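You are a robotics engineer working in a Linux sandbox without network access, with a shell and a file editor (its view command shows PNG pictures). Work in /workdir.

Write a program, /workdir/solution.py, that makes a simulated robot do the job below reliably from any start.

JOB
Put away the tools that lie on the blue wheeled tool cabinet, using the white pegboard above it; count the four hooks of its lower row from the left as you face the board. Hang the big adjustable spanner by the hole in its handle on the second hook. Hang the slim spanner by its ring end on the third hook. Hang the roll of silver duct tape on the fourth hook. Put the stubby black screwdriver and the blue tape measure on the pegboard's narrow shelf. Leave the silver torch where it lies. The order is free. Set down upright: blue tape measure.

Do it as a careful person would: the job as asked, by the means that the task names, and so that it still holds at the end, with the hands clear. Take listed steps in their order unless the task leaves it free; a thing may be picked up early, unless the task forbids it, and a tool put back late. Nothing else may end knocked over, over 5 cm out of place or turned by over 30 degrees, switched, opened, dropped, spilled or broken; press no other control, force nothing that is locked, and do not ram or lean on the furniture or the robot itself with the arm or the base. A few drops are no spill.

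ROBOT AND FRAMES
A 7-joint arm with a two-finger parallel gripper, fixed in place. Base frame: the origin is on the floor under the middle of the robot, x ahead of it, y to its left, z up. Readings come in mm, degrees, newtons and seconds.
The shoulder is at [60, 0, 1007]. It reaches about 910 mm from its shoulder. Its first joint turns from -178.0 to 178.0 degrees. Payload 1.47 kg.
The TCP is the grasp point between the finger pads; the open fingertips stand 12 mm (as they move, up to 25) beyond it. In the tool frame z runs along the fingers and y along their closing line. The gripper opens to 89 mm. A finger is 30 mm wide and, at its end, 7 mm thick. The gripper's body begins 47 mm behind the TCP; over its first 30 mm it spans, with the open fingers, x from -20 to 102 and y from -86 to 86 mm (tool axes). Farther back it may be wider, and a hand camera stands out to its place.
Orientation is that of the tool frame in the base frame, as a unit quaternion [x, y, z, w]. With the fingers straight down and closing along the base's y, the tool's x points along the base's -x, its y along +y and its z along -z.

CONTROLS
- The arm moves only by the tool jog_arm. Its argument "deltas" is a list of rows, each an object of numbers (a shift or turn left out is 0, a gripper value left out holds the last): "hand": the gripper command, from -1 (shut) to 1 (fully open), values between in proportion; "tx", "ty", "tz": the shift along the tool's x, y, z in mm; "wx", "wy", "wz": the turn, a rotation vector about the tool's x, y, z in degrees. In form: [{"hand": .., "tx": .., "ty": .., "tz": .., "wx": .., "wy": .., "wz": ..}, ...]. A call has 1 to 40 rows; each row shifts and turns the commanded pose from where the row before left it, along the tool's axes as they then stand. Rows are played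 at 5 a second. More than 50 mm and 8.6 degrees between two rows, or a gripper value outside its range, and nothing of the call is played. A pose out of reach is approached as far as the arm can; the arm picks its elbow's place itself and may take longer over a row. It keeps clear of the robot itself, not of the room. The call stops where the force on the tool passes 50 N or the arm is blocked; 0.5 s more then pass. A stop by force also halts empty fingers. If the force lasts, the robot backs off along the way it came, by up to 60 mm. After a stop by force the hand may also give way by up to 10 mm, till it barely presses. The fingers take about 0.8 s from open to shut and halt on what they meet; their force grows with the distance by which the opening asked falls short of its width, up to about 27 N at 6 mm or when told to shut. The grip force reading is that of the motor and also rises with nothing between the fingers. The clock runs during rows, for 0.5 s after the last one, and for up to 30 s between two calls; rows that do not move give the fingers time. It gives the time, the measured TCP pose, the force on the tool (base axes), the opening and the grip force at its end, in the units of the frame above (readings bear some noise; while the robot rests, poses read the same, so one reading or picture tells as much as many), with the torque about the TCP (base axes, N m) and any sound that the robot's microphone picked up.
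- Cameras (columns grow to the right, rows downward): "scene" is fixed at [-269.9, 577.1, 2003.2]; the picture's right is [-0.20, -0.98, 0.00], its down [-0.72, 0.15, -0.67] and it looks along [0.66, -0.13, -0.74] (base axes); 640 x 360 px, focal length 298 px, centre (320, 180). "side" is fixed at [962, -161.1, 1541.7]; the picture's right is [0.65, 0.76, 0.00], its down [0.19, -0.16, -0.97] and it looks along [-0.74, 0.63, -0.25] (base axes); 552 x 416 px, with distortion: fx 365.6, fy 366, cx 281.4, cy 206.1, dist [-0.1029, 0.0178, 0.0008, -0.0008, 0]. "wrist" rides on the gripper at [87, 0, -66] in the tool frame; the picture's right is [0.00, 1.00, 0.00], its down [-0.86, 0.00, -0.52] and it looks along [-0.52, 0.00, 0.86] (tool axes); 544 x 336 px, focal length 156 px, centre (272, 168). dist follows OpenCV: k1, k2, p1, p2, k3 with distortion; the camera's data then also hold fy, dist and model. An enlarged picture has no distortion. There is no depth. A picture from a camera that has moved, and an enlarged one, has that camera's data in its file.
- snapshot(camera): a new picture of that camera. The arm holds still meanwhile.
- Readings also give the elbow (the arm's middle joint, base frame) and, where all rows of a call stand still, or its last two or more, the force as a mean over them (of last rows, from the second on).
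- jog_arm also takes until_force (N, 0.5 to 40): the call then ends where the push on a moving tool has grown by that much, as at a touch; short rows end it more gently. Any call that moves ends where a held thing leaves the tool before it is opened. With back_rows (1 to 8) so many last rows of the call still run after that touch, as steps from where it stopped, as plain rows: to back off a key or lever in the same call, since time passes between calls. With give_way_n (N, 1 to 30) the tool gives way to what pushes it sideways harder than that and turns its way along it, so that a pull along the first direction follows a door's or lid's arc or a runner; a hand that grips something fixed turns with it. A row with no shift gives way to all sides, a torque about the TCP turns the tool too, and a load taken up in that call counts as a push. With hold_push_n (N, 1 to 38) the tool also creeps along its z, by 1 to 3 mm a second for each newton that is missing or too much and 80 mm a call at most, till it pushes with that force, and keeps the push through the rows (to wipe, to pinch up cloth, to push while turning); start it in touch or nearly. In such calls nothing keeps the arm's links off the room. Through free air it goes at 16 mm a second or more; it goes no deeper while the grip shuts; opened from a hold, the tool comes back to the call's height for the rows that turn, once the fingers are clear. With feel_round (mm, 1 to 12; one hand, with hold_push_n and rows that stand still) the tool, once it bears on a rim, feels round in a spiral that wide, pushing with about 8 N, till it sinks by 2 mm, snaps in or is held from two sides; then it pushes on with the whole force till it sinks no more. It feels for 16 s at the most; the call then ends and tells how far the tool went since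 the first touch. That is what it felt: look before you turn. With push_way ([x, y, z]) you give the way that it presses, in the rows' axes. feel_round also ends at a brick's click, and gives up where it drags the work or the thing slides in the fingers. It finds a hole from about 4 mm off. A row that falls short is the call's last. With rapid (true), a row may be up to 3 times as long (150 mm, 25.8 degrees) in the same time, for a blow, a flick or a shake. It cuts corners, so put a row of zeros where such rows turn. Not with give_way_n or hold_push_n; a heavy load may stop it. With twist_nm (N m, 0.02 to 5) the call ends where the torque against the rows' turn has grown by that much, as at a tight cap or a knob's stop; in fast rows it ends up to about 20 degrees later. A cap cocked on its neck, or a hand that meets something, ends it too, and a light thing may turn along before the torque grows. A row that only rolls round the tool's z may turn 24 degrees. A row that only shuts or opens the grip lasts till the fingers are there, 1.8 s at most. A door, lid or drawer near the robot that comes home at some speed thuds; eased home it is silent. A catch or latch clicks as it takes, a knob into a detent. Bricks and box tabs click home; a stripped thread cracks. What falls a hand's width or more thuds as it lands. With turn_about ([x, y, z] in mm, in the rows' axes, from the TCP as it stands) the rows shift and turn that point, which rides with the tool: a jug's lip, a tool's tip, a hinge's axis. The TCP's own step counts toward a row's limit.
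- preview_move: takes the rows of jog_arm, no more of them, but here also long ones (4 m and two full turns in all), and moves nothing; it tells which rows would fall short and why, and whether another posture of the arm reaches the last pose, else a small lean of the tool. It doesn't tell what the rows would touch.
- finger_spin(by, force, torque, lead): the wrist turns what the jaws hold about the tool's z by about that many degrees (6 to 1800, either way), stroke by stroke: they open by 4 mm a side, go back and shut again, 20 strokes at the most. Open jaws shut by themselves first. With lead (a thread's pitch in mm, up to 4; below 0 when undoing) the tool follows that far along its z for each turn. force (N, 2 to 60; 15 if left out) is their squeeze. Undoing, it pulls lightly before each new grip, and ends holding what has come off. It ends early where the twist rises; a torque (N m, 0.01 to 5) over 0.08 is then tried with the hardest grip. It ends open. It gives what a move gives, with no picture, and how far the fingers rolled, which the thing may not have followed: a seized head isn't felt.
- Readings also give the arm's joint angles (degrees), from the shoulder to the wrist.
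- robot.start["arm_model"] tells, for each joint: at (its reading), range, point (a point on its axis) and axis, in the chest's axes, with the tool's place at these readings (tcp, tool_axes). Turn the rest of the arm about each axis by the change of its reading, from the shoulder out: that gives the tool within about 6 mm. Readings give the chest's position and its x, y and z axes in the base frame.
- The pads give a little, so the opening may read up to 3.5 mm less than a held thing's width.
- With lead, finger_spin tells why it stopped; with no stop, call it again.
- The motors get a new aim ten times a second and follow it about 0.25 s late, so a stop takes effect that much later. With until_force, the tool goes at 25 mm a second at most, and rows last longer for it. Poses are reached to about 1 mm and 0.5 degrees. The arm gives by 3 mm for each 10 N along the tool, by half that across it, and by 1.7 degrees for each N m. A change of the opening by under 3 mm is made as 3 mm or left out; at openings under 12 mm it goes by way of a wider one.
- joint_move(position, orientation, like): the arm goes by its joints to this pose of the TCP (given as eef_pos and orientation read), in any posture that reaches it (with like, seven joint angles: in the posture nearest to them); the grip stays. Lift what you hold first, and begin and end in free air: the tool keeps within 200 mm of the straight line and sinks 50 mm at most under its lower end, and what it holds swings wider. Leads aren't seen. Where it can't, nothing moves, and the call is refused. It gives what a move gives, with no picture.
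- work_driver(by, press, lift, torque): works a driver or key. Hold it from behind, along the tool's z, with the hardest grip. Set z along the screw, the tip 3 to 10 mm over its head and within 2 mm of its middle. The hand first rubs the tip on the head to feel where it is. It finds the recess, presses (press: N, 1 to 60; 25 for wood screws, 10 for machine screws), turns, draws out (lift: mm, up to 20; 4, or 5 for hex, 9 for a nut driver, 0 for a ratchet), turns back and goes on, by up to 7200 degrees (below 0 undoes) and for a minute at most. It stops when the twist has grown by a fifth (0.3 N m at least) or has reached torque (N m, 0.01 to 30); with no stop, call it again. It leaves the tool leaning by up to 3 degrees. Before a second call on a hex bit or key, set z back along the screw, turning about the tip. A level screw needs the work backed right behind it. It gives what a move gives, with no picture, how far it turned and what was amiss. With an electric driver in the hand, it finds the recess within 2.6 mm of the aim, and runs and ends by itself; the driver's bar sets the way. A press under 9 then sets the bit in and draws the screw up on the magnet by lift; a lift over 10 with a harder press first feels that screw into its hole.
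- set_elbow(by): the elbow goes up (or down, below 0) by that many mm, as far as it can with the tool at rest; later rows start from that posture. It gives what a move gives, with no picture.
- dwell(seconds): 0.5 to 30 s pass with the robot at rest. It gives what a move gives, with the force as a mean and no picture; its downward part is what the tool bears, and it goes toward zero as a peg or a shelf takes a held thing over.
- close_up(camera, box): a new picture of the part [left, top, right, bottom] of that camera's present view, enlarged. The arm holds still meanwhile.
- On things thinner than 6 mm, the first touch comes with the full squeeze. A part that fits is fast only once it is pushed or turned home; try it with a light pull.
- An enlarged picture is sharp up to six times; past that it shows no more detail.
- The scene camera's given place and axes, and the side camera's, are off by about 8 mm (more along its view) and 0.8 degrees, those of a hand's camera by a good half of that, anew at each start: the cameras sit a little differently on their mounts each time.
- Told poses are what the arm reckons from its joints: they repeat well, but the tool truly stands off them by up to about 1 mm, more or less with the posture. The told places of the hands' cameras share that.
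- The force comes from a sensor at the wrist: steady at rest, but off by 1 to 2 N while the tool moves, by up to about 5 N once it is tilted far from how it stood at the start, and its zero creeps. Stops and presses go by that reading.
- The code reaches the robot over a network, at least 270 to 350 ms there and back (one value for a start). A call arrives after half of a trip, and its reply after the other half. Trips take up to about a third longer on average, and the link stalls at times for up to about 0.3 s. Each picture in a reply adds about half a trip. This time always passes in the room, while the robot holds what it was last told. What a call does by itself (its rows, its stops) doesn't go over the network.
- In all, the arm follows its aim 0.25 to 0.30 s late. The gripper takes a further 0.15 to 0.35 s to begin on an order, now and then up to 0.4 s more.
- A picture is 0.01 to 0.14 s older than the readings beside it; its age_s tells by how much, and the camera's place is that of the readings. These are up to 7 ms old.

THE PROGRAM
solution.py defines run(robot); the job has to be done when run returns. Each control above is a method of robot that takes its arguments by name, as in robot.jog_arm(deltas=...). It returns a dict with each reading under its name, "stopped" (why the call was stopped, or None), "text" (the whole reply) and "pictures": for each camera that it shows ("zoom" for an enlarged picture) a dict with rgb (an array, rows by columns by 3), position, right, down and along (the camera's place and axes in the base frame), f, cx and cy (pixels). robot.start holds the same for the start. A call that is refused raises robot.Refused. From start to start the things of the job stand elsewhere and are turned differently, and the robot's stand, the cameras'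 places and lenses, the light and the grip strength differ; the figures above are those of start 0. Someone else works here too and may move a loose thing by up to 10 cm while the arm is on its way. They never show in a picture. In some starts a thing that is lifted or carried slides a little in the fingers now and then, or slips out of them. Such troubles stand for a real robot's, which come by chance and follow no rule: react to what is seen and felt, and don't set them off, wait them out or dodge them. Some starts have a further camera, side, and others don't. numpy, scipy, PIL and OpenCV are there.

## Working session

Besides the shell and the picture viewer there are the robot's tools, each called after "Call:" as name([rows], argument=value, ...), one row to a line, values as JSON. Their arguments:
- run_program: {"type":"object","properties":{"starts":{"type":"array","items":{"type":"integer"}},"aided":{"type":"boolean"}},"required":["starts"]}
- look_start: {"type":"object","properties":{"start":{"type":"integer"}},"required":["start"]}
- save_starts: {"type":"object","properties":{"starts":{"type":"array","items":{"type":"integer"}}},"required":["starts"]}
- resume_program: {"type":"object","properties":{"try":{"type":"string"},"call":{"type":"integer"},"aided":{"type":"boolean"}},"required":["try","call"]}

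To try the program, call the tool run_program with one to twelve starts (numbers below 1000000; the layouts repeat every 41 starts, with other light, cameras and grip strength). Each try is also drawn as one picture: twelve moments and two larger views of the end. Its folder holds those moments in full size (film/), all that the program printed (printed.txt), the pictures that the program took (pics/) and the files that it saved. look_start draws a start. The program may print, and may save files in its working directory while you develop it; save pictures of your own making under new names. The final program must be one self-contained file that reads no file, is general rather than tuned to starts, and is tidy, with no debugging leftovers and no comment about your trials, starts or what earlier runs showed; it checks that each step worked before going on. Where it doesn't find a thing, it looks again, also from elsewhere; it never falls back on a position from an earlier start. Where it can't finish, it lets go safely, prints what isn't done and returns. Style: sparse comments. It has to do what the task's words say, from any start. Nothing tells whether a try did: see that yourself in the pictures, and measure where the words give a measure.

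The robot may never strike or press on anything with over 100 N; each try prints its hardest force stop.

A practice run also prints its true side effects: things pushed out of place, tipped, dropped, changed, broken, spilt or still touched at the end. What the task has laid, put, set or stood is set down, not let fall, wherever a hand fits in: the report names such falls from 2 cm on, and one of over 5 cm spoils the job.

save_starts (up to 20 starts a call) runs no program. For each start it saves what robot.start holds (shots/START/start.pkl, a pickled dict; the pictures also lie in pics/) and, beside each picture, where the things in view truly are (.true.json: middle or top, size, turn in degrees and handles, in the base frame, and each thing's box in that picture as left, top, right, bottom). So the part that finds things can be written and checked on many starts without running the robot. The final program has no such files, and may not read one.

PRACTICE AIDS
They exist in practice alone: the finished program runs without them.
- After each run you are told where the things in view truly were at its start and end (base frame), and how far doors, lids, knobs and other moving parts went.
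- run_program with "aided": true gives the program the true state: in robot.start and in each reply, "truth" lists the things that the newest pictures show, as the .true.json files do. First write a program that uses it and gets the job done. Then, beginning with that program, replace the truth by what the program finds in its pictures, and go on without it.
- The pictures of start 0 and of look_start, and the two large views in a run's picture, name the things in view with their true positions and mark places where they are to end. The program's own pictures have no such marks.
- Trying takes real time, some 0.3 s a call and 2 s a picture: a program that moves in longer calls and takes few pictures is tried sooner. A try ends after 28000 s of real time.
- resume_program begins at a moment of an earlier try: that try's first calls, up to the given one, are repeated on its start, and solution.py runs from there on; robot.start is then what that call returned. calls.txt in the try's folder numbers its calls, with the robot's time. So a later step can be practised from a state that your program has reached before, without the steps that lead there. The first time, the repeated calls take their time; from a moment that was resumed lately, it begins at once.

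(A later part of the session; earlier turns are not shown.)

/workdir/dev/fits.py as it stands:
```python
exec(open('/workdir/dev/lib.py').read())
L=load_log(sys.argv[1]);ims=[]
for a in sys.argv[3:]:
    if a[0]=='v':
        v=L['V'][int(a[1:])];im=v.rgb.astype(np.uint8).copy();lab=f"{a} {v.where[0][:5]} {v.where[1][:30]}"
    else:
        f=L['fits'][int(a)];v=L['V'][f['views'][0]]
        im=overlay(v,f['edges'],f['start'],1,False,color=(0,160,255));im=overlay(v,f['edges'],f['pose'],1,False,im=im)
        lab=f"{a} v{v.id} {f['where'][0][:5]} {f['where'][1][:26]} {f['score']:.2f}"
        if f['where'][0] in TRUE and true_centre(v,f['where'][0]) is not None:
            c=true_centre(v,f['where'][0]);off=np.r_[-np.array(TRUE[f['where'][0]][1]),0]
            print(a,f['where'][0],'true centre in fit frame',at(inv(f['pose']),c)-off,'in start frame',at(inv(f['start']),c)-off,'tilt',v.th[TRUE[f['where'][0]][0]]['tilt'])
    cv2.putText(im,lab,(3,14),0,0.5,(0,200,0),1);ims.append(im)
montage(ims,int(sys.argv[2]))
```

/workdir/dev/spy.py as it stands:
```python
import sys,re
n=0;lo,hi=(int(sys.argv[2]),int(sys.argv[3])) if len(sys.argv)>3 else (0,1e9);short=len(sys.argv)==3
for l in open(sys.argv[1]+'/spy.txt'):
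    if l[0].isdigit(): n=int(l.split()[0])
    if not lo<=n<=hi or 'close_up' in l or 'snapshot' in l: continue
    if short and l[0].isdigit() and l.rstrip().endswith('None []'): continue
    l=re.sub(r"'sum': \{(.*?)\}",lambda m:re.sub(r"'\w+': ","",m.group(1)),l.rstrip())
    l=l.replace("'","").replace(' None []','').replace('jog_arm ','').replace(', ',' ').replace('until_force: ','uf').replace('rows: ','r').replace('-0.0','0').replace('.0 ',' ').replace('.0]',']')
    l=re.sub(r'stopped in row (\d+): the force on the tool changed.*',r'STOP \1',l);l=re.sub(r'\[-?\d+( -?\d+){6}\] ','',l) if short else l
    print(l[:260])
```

```bash
cd /workdir/dev; python3 spy.py ../runs/021_start21 135 185 | cut -c1-230 | grep -v "on_mat<survey" | sed 's/None \[stops so far: 2\]//'
```

```text
135 travel<present {r12 228.2 -84.3 10.9 20.5 7.3 -3.8} -> 373.7 [-228 -157.1 1311.2] [28 17 -42 82 69 15 -59] F [-1.1 -0.5 -3.1] w 31.9 
136 travel<present {r2 16.9 29.8 -14.3 -5.1 -7.7 0.9} -> 375 [-199.8 -143.8 1330] [32 20 -54 77 48 26 -35] F [-1.5 -0.6 -3.1] w 31.9 
# fit 28 tape measure refit<check_hold<present view 19 score 0.43 sight 0.98 [1.3 -0.1 -0.5 -0.1 -0.4 0.3]
# fit 29 tape measure refit<check_hold<present view 19 score 0.58 sight 0.98 [0.1 0.6 -5.1 -0.2 5.5 -0.3]
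# fit 30 tape measure refit<check_hold<present view 19 score 0.60 sight 0.98 [-0.6 0.4 3 -0.4 5.8 -0.2]
# fit 31 tape measure refit<check_hold<present view 19 score 0.60 sight 0.98 [-0.4 0.5 13.3 -0.5 6 -0.4]
# fit 32 tape measure refit<check_hold<present view 19 score 0.35 sight 0.98 [1 -0.2 10.2 0.7 -2.6 0.6]
138 feel<carry_in {uf5 r8 3.2 58.3 72.5 -0.1 0 -0.1} -> 381.8 [-199.6 -52.2 1308.4] [6 38 -43 51 61 35 -38] F [-1 -0.6 -3.1] w 31.9 
139 feel<carry_in {uf4 r6 -21.3 -0.8 6.9 -0.1 -0.3 0.0} -> 383.9 [-199.7 -54.3 1286.7] [9 36 -42 57 62 31 -42] F [-1.3 -0.4 -1.4] w 31.9 
140 feel<lower {uf3 r26 -24.4 0 8.9 0 0 0.0} -> 385.4 [-198.7 -54.4 1286.6] [9 36 -42 58 62 32 -42] F [-1.6 -0.1 0.4] w 31.9 STOP 3
!! tape measure: it comes to rest too high
141 back_out<deliver {uf20 r24 17.4 -58.4 -78.5 0.2 0 0.1} -> 391.2 [-201.2 -143.8 1328.1] [30 19 -51 77 46 25 -34] F [-1.4 -0.6 -3.2] w 31.9 
142 travel<present {r1 2.5 1.5 -1.6 0 0 -0.1} -> 392.4 [-199.4 -143.2 1332.4] [30 19 -51 76 46 26 -34] F [-1.5 -0.9 -2.8] w 31.9 
# fit 33 tape measure refit<check_hold<present view 20 score 0.28 sight 0.98 [0 0.3 -0.1 0 -0.1 0]
# fit 34 tape measure refit<check_hold<present view 20 score 0.45 sight 0.98 [3.6 0.4 -3.4 0.4 1.7 -0.3]
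# fit 35 tape measure refit<check_hold<present view 20 score 0.49 sight 0.98 [-0.3 0.1 -0.2 -0.3 6.5 -0.2]
# fit 36 tape measure refit<check_hold<present view 20 score 0.51 sight 0.98 [-0.8 0.1 9.2 -0.1 6.7 0.1]
# fit 37 tape measure refit<check_hold<present view 20 score 0.41 sight 0.97 [2.9 0.6 4.9 -0.3 -2.6 -0.2]
144 feel<carry_in {uf5 r8 0.8 57.6 73.2 -0.1 0 0.0} -> 399.1 [-199.9 -53.5 1307.4] [6 37 -41 51 58 35 -37] F [-1.6 -0.4 -2.9] w 31.9 
145 feel<carry_in {uf4 r6 -20.1 0.2 7.3 -0.1 0 0.0} -> 401.2 [-200 -53.9 1286.6] [7 35 -40 57 60 31 -41] F [-1.5 -0.8 -2.4] w 31.9 
146 feel<lower {uf3 r27 -24.4 0 9 0 0 0} -> 402.9 [-199.7 -53.8 1286.5] [7 35 -40 57 60 31 -41] F [-1.3 -0.6 -0.3] w 31.9 STOP 4
!! tape measure: it comes to rest too high
147 back_out<deliver {uf20 r24 19.5 -57.3 -80.2 0 0.2 0.0} -> 408.6 [-198.6 -142.2 1333.1] [27 18 -48 76 44 25 -33] F [-1.2 -0.8 -3] w 31.9 
148 travel<present {r4 -2.4 -3.9 -0.3 -18.5 0 7.3} -> 410.6 [-201.5 -145 1331.6] [46 31 -75 76 26 24 3] F [-1.3 0.3 -3.2] w 31.9 
# fit 38 tape measure refit<check_hold<present view 21 score 0.26 sight 0.98 [-0.3 -1 -0.1 -0.2 -0.3 0.3]
# fit 39 tape measure refit<check_hold<present view 21 score 0.49 sight 0.93 [3.8 -0.5 -4.6 -0.4 2.4 -0.7]
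# fit 40 tape measure refit<check_hold<present view 21 score 0.49 sight 0.98 [0.9 0.1 1.1 -0.5 6.1 -0.4]
# fit 41 tape measure refit<check_hold<present view 21 score 0.47 sight 0.98 [-2.2 -0.6 5.1 -0.8 8.7 0.4]
# fit 42 tape measure refit<check_hold<present view 21 score 0.43 sight 0.98 [0.2 0 3.7 -0.2 1.4 0.2]
150 feel<carry_in {uf5 r8 6.9 29.9 88 0.3 -0.2 -0.1} -> 417.4 [-203.3 -54.6 1307.9] [16 42 -56 52 35 29 -1] F [-1.8 0.4 -3.4] w 31.9 
151 feel<carry_in {uf4 r6 -20.7 1 7 -0.2 0 0.1} -> 419.9 [-201.6 -55.8 1289.6] [19 41 -57 58 35 25 -2] F [-1.3 -0.2 -0.5] w 31.9 STOP 6
152 feel<lower {uf3 r26 -24.4 0 9 0 0 0.0} -> 421.4 [-202.7 -55.6 1289.6] [19 41 -57 58 35 25 -1] F [-1.3 -0.7 -0.6] w 31.9 STOP 3
!! tape measure: it comes to rest too high
153 back_out<deliver {uf20 r23 10.5 -29.2 -93.8 -0.2 0.3 -0.1} -> 427 [-200.9 -143.7 1330.4] [45 29 -73 77 24 24 5] F [-1.1 0.1 -2.8] w 31.9 
!! tape measure: it needs a new grip
154 travel<present {r12 -207.2 70 8 9.9 -1.7 -2.5} -> 431.7 [-116 -161.8 1130.1] [11 8 -20 102 117 -5 -111] F [-2 -0.5 -4.1] w 31.9 
155 travel<present {r4 -46.4 51 -20.2 -5.3 1.4 0.5} -> 434.5 [-52.7 -168.5 1094.8] [38 6 -58 108 162 1 -157] F [-1.8 0 -3.3] w 31.9 
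# fit 43 tape measure refit<check_hold<present view 22 score 0.29 sight 0.98 [-0.5 0.1 -0.3 0 -0.1 0.4]
# fit 44 tape measure refit<check_hold<present view 22 score 0.47 sight 0.98 [-0.4 0 3.9 -0.3 12.7 -0.3]
# fit 45 tape measure refit<check_hold<present view 22 score 0.44 sight 0.98 [0.1 0.7 -3.2 0.3 3.8 -0.3]
# fit 46 tape measure refit<check_hold<present view 22 score 0.48 sight 0.98 [-0.3 0.6 3.7 0.1 5.6 -0.1]
# fit 47 tape measure refit<check_hold<present view 22 score 0.45 sight 0.98 [0.6 0.2 10.6 -0.1 3.8 0.3]
157 feel<carry_in {uf5 r5 -53.1 -2.4 20.1 0 -0.2 0.0} -> 439.8 [-55.1 -168.8 1038.7] [45 12 -65 115 162 11 -152] F [-1.9 0.3 -3.3] w 31.9 
158 feel<carry_in {uf4 r6 -19.4 0 7.1 0.2 -0.2 0} -> 442.1 [-55 -168 1022.9] [49 17 -70 117 158 15 -143] F [-1.3 -0.1 -1.3] w 31.9 STOP 6
159 feel<lower {uf3 r27 -24.4 0 8.9 0 0 0} -> 443.8 [-55.1 -168.1 1022.9] [49 17 -70 117 157 14 -143] F [-1.4 -0.3 0.1] w 31.9 STOP 4
160 set_width<let_go {r1 0.0} -> 445.4 [-55.1 -168.1 1022.8] [49 17 -70 117 157 14 -143] F [-1.4 -0.1 -0.4] w 44.3 
161 back_out<let_go {uf20 r16 21 0 -72.8 0 0 0} -> 449.6 [-30 -223.2 1067.5] [95 19 -114 127 147 11 -131] F [-1.7 -0.4 -0.2] w 44.3 
# move tape measure 267  grip z [-0.94 0 -0.34] w 30 60 goal [-205 -47 1262] 3s
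162 set_width<pick {r1 0.3} -> 453 [-30.2 -223.1 1067.4] [95 19 -114 127 147 11 -131] F [-1.8 -0.3 -0.3] w 59.5 
163 travel<pick {r1 0.2 0.8 -0.1 0 0.2 0.1} -> 454.2 [-29.3 -222.9 1067.3] [95 19 -115 127 146 11 -131] F [-1.5 -0.1 -0.5] w 59.5 
# fit 48 tape measure on_mat<sight<confirm view 23 score 0.59 sight 0.99 [1 0.1 0 0 0 2.7]
165 pick<put_away {uf6 r9 -46.1 3.1 81.1 2.5 0.2 -0.8} -> 459.9 [-54.7 -167.9 996.7] [50 23 -72 121 152 23 -134] F [-2 -0.2 -0.7] w 59.5 
# fit 49 tape measure refit<pick<put_away view 24 score 0.45 sight 0.75 [-0.1 0.1 0 0 0 -0.2]
# fit 50 tape measure refit<pick<put_away view 24 score 0.43 sight 0.76 [-1.3 -0.1 0 0 0 -1.7]
167 set_width<pick {r1 -1.0} -> 462.7 [-54.8 -168.1 996.7] [50 23 -72 121 152 23 -134] F [-1.8 -0.3 -0.6] w 31.9 
168 pick<put_away {r10 56.3 -0.1 -85.4 0 0 0.0} -> 465.7 [-25.6 -221.8 1078.2] [102 18 -122 128 138 13 -126] F [-1.4 -0.1 -3.4] w 31.9 
169 travel<present {r12 248.6 -60 49.5 10.8 13 -2.8} -> 469.2 [-126.6 -171.1 1314] [110 0 -118 96 84 2 -86] F [-1.6 -0.6 -3] w 31.9 
170 travel<present {r12 19.9 -37.8 80 2.1 -12.8 1.0} -> 472.6 [-200.2 -143.2 1319.5] [131 -16 -136 82 -11 16 0] F [-0.8 -0.4 0.1] w 0 stopped in row 12: the held thing left the tool; the commanded pose is now the measured one [hea
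!! tape measure: it slipped out of the fingers
171 set_width<recover {r1 0.3} -> 474.6 [-200 -143.1 1319.3] [131 -16 -136 82 -11 16 0] F [-0.9 -0.5 -0.1] w 60.1 
172 travel<reach {r8 -181.8 -58 -138.1 -30 -29.9 29.2} -> 477.2 [-151.8 -388.5 1264.5] [135 15 -132 90 -16 74 52] F [-1.1 0.2 0] w 60.1 
176 travel<reach {r7 84.9 191.3 55.9 -22.5 -1 30.7} -> 481.6 [57.3 -343.7 1266.6] [125 22 -144 95 -18 86 63] F [-1.1 0.9 0.1] w 60.1 
# fit 51 tape measure survey<recover view 25 score 0.84 sight 0.69 [-1.9 1.3 0 0 0 0]
# search tape measure 0.60 [-311.4 -146.1 978] 124 [0 -1 0]
# move duct tape 144  grip z [0 0 -1] w 22 48 goal [368 -56 1387] 8s
180 set_width<pick {r1 0.1} -> 504.5 [57.1 -343.7 1267.1] [125 22 -144 95 -18 85 63] F [-1 0.3 -0.1] w 48 
181 travel<pick {r11 -298 -148.9 91.3 -12.2 -32.1 28.4} -> 507.8 [-252.4 -381.5 1078.3] [148 -36 -115 68 -32 95 135] F [-0.1 0.1 0.2] w 48 
# fit 65 duct tape on_mat<sight<confirm view 31 score 0.69 sight 0.90 [0.2 0.1 0 0 0 4.2]
# fit 66 tape measure on_mat<sight<confirm_neighbours view 32 score 0.55 sight 0.72 [6.7 0 2.1 0 -8.9 0]
184 pick<put_away {uf6 r8 -0.3 -0.2 74.3 0.3 -0.1 0.1} -> 513.5 [-252.6 -381.7 1004.2] [142 -35 -116 82 -31 82 137] F [-0.4 0.2 0.4] w 48 
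# fit 67 duct tape refit<pick<put_away view 33 score 0.59 sight 0.57 [0.2 -0.2 0 0 0 0]
# fit 68 duct tape refit<pick<put_away view 33 score 0.60 sight 0.58 [0.2 -0.2 0 0 0 -1.5]
```

```bash
cd /workdir/dev; python3 spy.py ../runs/021_start33 20 100 | cut -c1-200 | grep -v "on_mat<survey" | grep -E "^(#|!!)|left the" | head -40; grep -E "fit .*screwdriver is_in_place" ../runs/021_start33/spy.txt
```

```text
# fit 0  survey view 6 score 0.84 sight 0.95 [-0.4 -1.2 0 0 0 -0.1]
# search adjustable spanner 0.91 [71.5 -162.7 964.5] -90 [0 0 1]
# search slim spanner 0.91 [1.1 -393.8 964] 128 [0 0 1]
# search duct tape 0.84 [-243.7 -316 984] 133 [0 0 1]
# search torch 0.75 [269.7 -84.1 982] 88 [0 0 1]
# search tape measure 0.67 [-40.7 -60.7 993.5] 105 [0 0 1]
# search screwdriver 0.77 [301.7 -227.4 976.5] -155 [0 0 1]
# move screwdriver 311  grip z [-0.77 0 -0.64] w 35 62 goal [-20 -37 1244] 12s
# fit 17 screwdriver on_mat<sight<confirm view 12 score 0.81 sight 0.99 [3.8 0.2 0 0 0 0]
# fit 18 torch on_mat<sight<confirm_neighbours view 13 score 0.73 sight 0.99 [2.7 -0.7 0 0 0 1.6]
# fit 19 screwdriver refit<pick<put_away view 14 score 0.60 sight 0.49 [0.3 0.1 0 0 0 -0.1]
# fit 20 screwdriver refit<pick<put_away view 14 score 0.47 sight 0.48 [1.3 -2.4 0 0 0 4]
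33 pick<put_away {r10 31.2 0.1 -90.9 0 0 0} -> 88.7 [244 -254.3 1076.2] [12 -15 27 128 -50 48 88] F [0 0.1 -0.1] w 25.2 stopped in row 10: the held thing left the tool; the commanded pose is now the m
!! screwdriver: it slipped out of the fingers
# fit 21 screwdriver survey<recover view 15 score 0.84 sight 0.90 [-0.1 0.3 0 0 0 0]
# search screwdriver 0.40 [305.2 -260.5 976.5] 98 [0 0 1]
# fit 30 screwdriver survey<recover view 21 score 0.80 sight 0.83 [-0.2 0.6 0 0 0 0]
# search screwdriver 0.60 [-315.6 -356.3 976.5] -104 [0 0 1]
# move tape measure 165  grip z [0.77 0 -0.64] w 30 60 goal [35 -47 1262] 8s
# fit 39 tape measure on_mat<sight<confirm view 27 score 0.55 sight 0.99 [-1.2 0.7 0 0 0 1.2]
# fit 40 tape measure refit<pick<put_away view 29 score 0.45 sight 0.83 [0.8 -0.2 0 0 0 0.3]
# fit 41 tape measure refit<pick<put_away view 29 score 0.48 sight 0.87 [1.8 -0.4 0 0 0 0.8]
# fit 42 tape measure refit<check_hold<present view 30 score 0.54 sight 0.98 [0.4 -0.8 0 0.4 0 -0.1]
# fit 43 tape measure refit<check_hold<present view 30 score 0.49 sight 0.98 [0 -1.2 1.8 0.2 -2 0]
# fit 44 tape measure refit<check_hold<present view 30 score 0.55 sight 0.98 [3.1 -0.5 7.3 1.8 -4.1 0]
# fit 45 tape measure refit<check_hold<present view 30 score 0.56 sight 0.98 [3 -1.1 16.9 0.7 -3.6 -0.1]
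# fit 46 tape measure refit<check_hold<present view 30 score 0.41 sight 0.98 [7.4 0.9 15.4 -0.4 -7.1 -0.6]
# fit 47 tape measure is_in_place<put_away view 31 score 0.61 sight 0.98 [-0.3 -1.8 0 -0.2 0.3 -0.2]
# move duct tape 266  grip z [0 0 -1] w 22 48 goal [368 -56 1388] 32s
# fit 48 duct tape on_mat<sight<confirm view 32 score 0.82 sight 0.77 [-0.1 -0.1 0 0 0 6.6]
# fit 49 slim spanner on_mat<sight<confirm_neighbours view 33 score 0.90 sight 0.99 [-0.9 -0.6 0 0 0 0.1]
# fit 50 screwdriver on_mat<sight<confirm_neighbours view 33 score 0.66 sight 0.19 [10.5 6.5 0 0 0 6.8]
# fit 51 duct tape refit<pick<put_away view 34 score 0.67 sight 0.56 [0 0.2 0 0 0 0]
# fit 52 duct tape refit<pick<put_away view 34 score 0.67 sight 0.56 [0.1 0.2 0 0 0 1.1]
# fit 53 duct tape refit<check_hold<present view 35 score 0.24 sight 0.46 [-0.2 0.2 -0.2 -0.4 0.3 0.1]
# fit 54 duct tape refit<check_hold<present view 35 score 0.68 sight 0.53 [-1.2 -0.1 -12.1 0.4 0.5 -2.4]
# fit 55 duct tape refit<check_hold<present view 36 score 0.67 sight 0.54 [0.2 -0.2 0.1 0.1 0 -0.6]
# fit 56 duct tape refit<check_hold<present view 36 score 0.60 sight 0.54 [0.3 -0.2 0.2 -0.1 -0.4 0.7]
# fit 57 duct tape is_in_place<put_away view 37 score 0.62 sight 0.89 [-7.4 -5 1.4 -1.8 1.3 0]
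# move screwdriver 406  grip z [-0.77 0 -0.64] w 35 62 goal [-221 -33 1244] 15s
# fit 72 screwdriver is_in_place<inspect<recover view 51 score 0.40 sight 0.99 [-8.8, 13.4, 1.8, 0.5, -3.9, -2.6]
# fit 89 screwdriver is_in_place<inspect view 64 score 0.39 sight 0.99 [1.2, 0.2, 0.7, -0.0, -2.2, -1.1]
# fit 90 screwdriver is_in_place<inspect view 65 score 0.40 sight 0.99 [4.4, 8.7, 0.5, -0.1, 0.8, 4.3]
```

```bash
cd /workdir/dev; n=$(grep -n "move tape" ../runs/021_start34/spy.txt | head -1 | cut -d: -f1); sed -n "$((n+1))p" ../runs/021_start34/spy.txt | cut -c1-20; python3 spy.py ../runs/021_start34 62 110 | cut -c1-250 | grep -v "on_mat<survey"
```

```text
58 set_width<pick jo
62 pick<put_away {uf6 r12 -36.5 0.2 120.2 -0.5 0 0.1} -> 149.7 [-59.5 -32.3 992.3] [-20 25 -29 104 117 39 -122] F [0.8 -0.6 1.9] w 88.4
# fit 39 tape measure refit<pick<put_away view 27 score 0.56 sight 0.93 [0.2 0.5 0 0 0 -0.3]
# fit 40 tape measure refit<pick<put_away view 27 score 0.58 sight 0.93 [0.4 0.6 0 0 0 -1.2]
64 set_width<pick {r1 -1.0} -> 152.9 [-59.4 -32.4 992.4] [-20 25 -29 104 117 39 -122] F [0.9 -0.6 2.4] w 72.0
65 pick<put_away {r15 35.1 -35.8 -142.1 0 0 0} -> 156.7 [-29.3 -154.8 1073.9] [-16 -7 -30 127 101 29 -118] F [0.6 -1.1 -1] w 72.0
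66 travel<present {r12 79.9 181.6 -101.5 -18.2 -0.1 5.8} -> 161.6 [162.7 -150.2 1184.5] [-26 -9 -36 116 76 24 -91] F [0.6 -0.4 -1] w 72.0
67 travel<present {r9 118.9 41 -53.1 -10.5 -0.3 4.8} -> 164.3 [206 -150 1314.6] [-35 -8 -29 102 43 23 -51] F [0.5 -1.1 -1.2] w 72.0
# fit 41 tape measure refit<check_hold<present view 28 score 0.56 sight 0.99 [0.8 -0.6 -0.1 0.8 0.3 0.1]
# fit 42 tape measure refit<check_hold<present view 28 score 0.56 sight 0.99 [0.3 -1.3 -2.1 3.2 0.2 0]
# fit 43 tape measure refit<check_hold<present view 28 score 0.56 sight 0.98 [0.7 -6.6 4.4 -4.7 0.5 0.2]
# fit 44 tape measure refit<check_hold<present view 28 score 0.58 sight 0.98 [0.9 -7.3 13.5 -4 0.1 -0.2]
# fit 45 tape measure refit<check_hold<present view 28 score 0.47 sight 0.98 [-0.6 10.2 -2.6 -9.5 -0.2 -1.6]
69 feel<carry_in {uf5 r8 10.2 -1.4 93.4 0.4 -0.3 -0.1} -> 170.7 [204 -58 1291.9] [-37 11 -30 84 57 27 -56] F [0.5 -1.3 -1.3] w 72.0
70 feel<carry_in {uf4 r6 -20.5 1.1 6.8 -0.3 0.2 -0.3} -> 172.5 [204 -58.9 1283.6] [-37 11 -30 86 58 26 -57] F [0.8 -1.8 1.4] w 68.9 STOP 5
71 feel<lower {uf3 r26 -24.4 0.2 9 0 0 0.0} -> 174.2 [203.9 -59.2 1283.4] [-37 11 -30 86 59 26 -58] F [1.2 -0.9 2.3] w 68.9 STOP 4
!! tape measure: it comes to rest too high
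72 back_out<deliver {uf20 r21 -1.7 2.4 -96.1 -0.8 0.2 -0.2} -> 179.2 [207 -148.7 1314.6] [-35 -8 -29 101 42 24 -51] F [0.1 -0.6 -1.4] w 66.3
73 travel<present {r12 12.1 -272.5 32.8 0.1 -7.8 -0.5} -> 183.3 [-65.4 -117.9 1313] [-37 -6 0 99 -17 26 19] F [0.6 -1.1 -1.3] w 66.3
74 travel<present {r7 -5.8 -139.4 -23.1 0.5 7.6 0.8} -> 185.5 [-205.7 -141.1 1314.9] [-34 -4 12 98 -50 28 55] F [0.3 -0.6 -1.3] w 65.3
# fit 46 tape measure refit<check_hold<present view 29 score 0.12 sight 0.99 [-0.4 0.2 0.1 0.1 0.1 0]
# fit 47 tape measure refit<check_hold<present view 29 score 0.21 sight 0.99 [0.5 -0.6 -0.7 9 0 0.5]
# fit 48 tape measure refit<check_hold<present view 29 score 0.47 sight 0.98 [-0.8 9.2 -5.1 -12.9 -0.3 -0.1]
# fit 49 tape measure refit<check_hold<present view 29 score 0.62 sight 0.98 [-0.3 2.9 -5.7 -13.9 -0.2 0.5]
# fit 50 tape measure refit<check_hold<present view 29 score 0.62 sight 0.98 [-0.2 2.8 3.9 -13.6 -0.3 0.4]
76 travel<present {r3 28.4 0.3 -1.7 -0.7 -13.6 -0.1} -> 189 [-205.6 -132.5 1343.3] [-32 4 14 76 -30 50 35] F [0.6 -0.7 -1.7] w 65.3
# fit 51 tape measure refit<check_hold<present view 30 score 0.61 sight 0.98 [-0.4 0 -0.2 0 0 0]
# fit 52 tape measure refit<check_hold<present view 30 score 0.65 sight 0.98 [0 -0.5 -6.1 -1.8 -0.1 0.2]
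# fit 53 tape measure refit<check_hold<present view 30 score 0.64 sight 0.98 [0.2 -0.9 2.7 -2 0.2 0]
# fit 54 tape measure refit<check_hold<present view 30 score 0.64 sight 0.98 [0.6 -1.3 11.7 -2.5 -0.2 0.3]
# fit 55 tape measure refit<check_hold<present view 30 score 0.63 sight 0.98 [0.1 -6.1 18 -11.7 0.5 0.3]
78 feel<carry_in {uf5 r8 30.6 -0.7 88.7 -0.1 -0.4 -0.1} -> 195.5 [-204.9 -41.7 1319] [-31 24 12 54 -31 52 31] F [0.3 -1 -1.8] w 65.3
79 feel<carry_in {uf4 r6 -18 -0.7 12 0.1 0.1 0} -> 197.6 [-205.8 -41.8 1297.5] [-31 21 11 61 -32 48 33] F [0.2 -1.1 -1.1] w 65.3
80 feel<lower {uf3 r26 -21.5 -0.2 14.6 0 0 0.0} -> 199.2 [-205.8 -42.4 1297.4] [-31 21 11 62 -32 48 34] F [0.5 -0.4 1.3] w 65.3 STOP 4
!! tape measure: it comes to rest too high
81 back_out<deliver {uf20 r24 -12.1 1.1 -100.5 0.1 0.5 -0.1} -> 203.9 [-204.9 -104.5 1337.5] [-31 10 12 70 -30 51 34] F [0.6 -1.2 0.9] w 0 stopped in row 19: the held thing left the tool; the commanded pose is now the measured one [stopped in row 19:
!! tape measure: it slipped out of the fingers
82 set_width<recover {r1 1.0} -> 205.9 [-204.9 -104.5 1337.5] [-31 10 12 70 -30 51 34] F [0.7 -0.9 0.8] w 88.9
83 travel<reach {r7 -185.1 82.7 -100.9 -17.7 -24.1 37.4} -> 208.3 [-194.6 -327.5 1273.1] [-25 -11 16 85 -20 89 75] F [-0.1 -0.6 -0.5] w 88.9
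87 travel<reach {r10 187.4 232.8 59.1 -2 1.7 -1.5} -> 212.7 [111.3 -327.7 1273.5] [-34 -26 -14 100 -17 78 38] F [0.1 -0.4 0.3] w 88.9
# fit 56 tape measure survey<recover view 31 score 0.79 sight 0.58 [0.3 0.5 0 0 0 -0.1]
# search tape measure 0.26 [314 -393.4 993.5] -136 [0 0 1]
91 travel<reach {r7 -93.3 -249.8 -23.6 12.2 -4.8 -37.6} -> 230 [-152.3 -319.6 1273.1] [-19 -18 0 93 -10 81 26] F [0.4 -0.4 0.1] w 88.9
95 travel<reach {r7 23.5 249.1 24.1 -11.6 -5.6 -4.8} -> 234.5 [96.4 -288.7 1279.5] [-27 -14 -19 86 -14 86 -6] F [-0.1 -0.4 -0.2] w 88.9
# fit 62 tape measure survey<recover view 37 score 0.81 sight 0.87 [0.1 0.8 0 0 0 0]
# search tape measure 0.39 [290.7 -23.9 978] 3 [0 1 0]
99 travel<reach {r12 51.5 85.1 61.2 6.8 57.2 29.9} -> 259 [216.3 -196 1247.8] [-1 -28 -67 126 -47 -14 15] F [0.8 -0.7 1.3] w 88.9
100 travel<reach {r1 -15.9 -11.9 -11.1 4.9 -0.5 2.2} -> 260.2 [205.1 -209.1 1233.2] [3 -37 -69 129 -50 -10 13] F [0.9 -0.6 1.5] w 88.9
# fit 76 tape measure is_in_place<inspect<recover view 43 score 0.12 sight 0.99 [0.5 11.4 0.3 -0.6 -3.4 7.2]
102 travel<reach {r1 0.1 5.3 0.7 2.3 0.1 -0.4} -> 263 [210.2 -208.4 1233.2] [7 -44 -71 127 -52 -5 9] F [0.8 -0.9 1.3] w 88.9
103 raise_elbow<travel set_elbow {by: 57.45841596275454} -> 265.9 [211.1 -208.8 1233.6] [-5 -32 -49 122 78 3 -101] F [1 -0.8 1.7] w 88.9
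# fit 77 tape measure is_in_place<inspect<recover view 44 score 0.10 sight 0.99 [-1.5 5 -1 -0.3 0.3 10.2]
105 travel<reach {r4 -2.5 -71.9 -13.8 -25.1 1.5 5.1} -> 268.5 [135.1 -209.8 1233.6] [9 -20 -40 128 64 -44 -66] F [0.4 -1 0.8] w 88.9
# fit 78 tape measure is_in_place<inspect<recover view 45 score 0.13 sight 0.99 [-2.8 11.4 0.6 0.3 0.4 -0.5]
# move duct tape 184  grip z [0.04 -0.17 -0.98] w 22 48 goal [368 -56 1388] 5s
107 set_width<pick {r1 0.1} -> 273.5 [134.8 -209.8 1233.6] [9 -20 -41 128 64 -44 -66] F [0.2 -1.2 0.6] w 48.1
108 travel<pick {r12 223.3 -393.1 80.9 56.5 14.5 -50.1} -> 277.7 [-299.7 -156 1311.7] [24 -1 -37 102 40 3 -85] F [1.5 -0.4 2.3] w 48.1
109 travel<pick {r12 -61.7 -223.8 135.6 64.3 -13.4 -60.4} -> 281 [-284.2 -159.7 1106.9] [9 24 -37 72 14 71 -123] F [0.4 -0.4 0] w 48.1
110 travel<pick {r2 -19.3 -50 22.1 13.6 -0.2 -5.2} -> 282.2 [-234.4 -168.9 1079.3] [6 29 -37 66 9 84 -128] F [-0.2 -0.5 -0.5] w 48.1
```

```bash
cd /workdir/dev; python3 fits.py 021_start34 4 39 41 44 v28 49 54 v30 v27; cp ../view/m.png ../view/m1.png;  python3 fits.py 021_start33 4 v15 v16 v17 v18 v19 v20 v21 v22 v23 v24 v25 v26
```

```text
39 tape measure true centre in fit frame [ 0.63  0.29 -0.5 ] in start frame [ 0.84  0.75 -0.5 ] tilt 1
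41 tape measure true centre in fit frame [-0.38 -0.6   0.27] in start frame [ 0.46 -1.2   0.13] tilt 1
44 tape measure true centre in fit frame [-0.44  5.56  7.01] in start frame [ 0.46 -1.31 20.13] tilt 1
49 tape measure true centre in fit frame [-0.18 -5.34 -6.84] in start frame [ -0.44  -3.92 -11.03] tilt 26
54 tape measure true centre in fit frame [-0.46 -4.31  0.66] in start frame [ 0.12 -5.59 12.54] tilt 12
```

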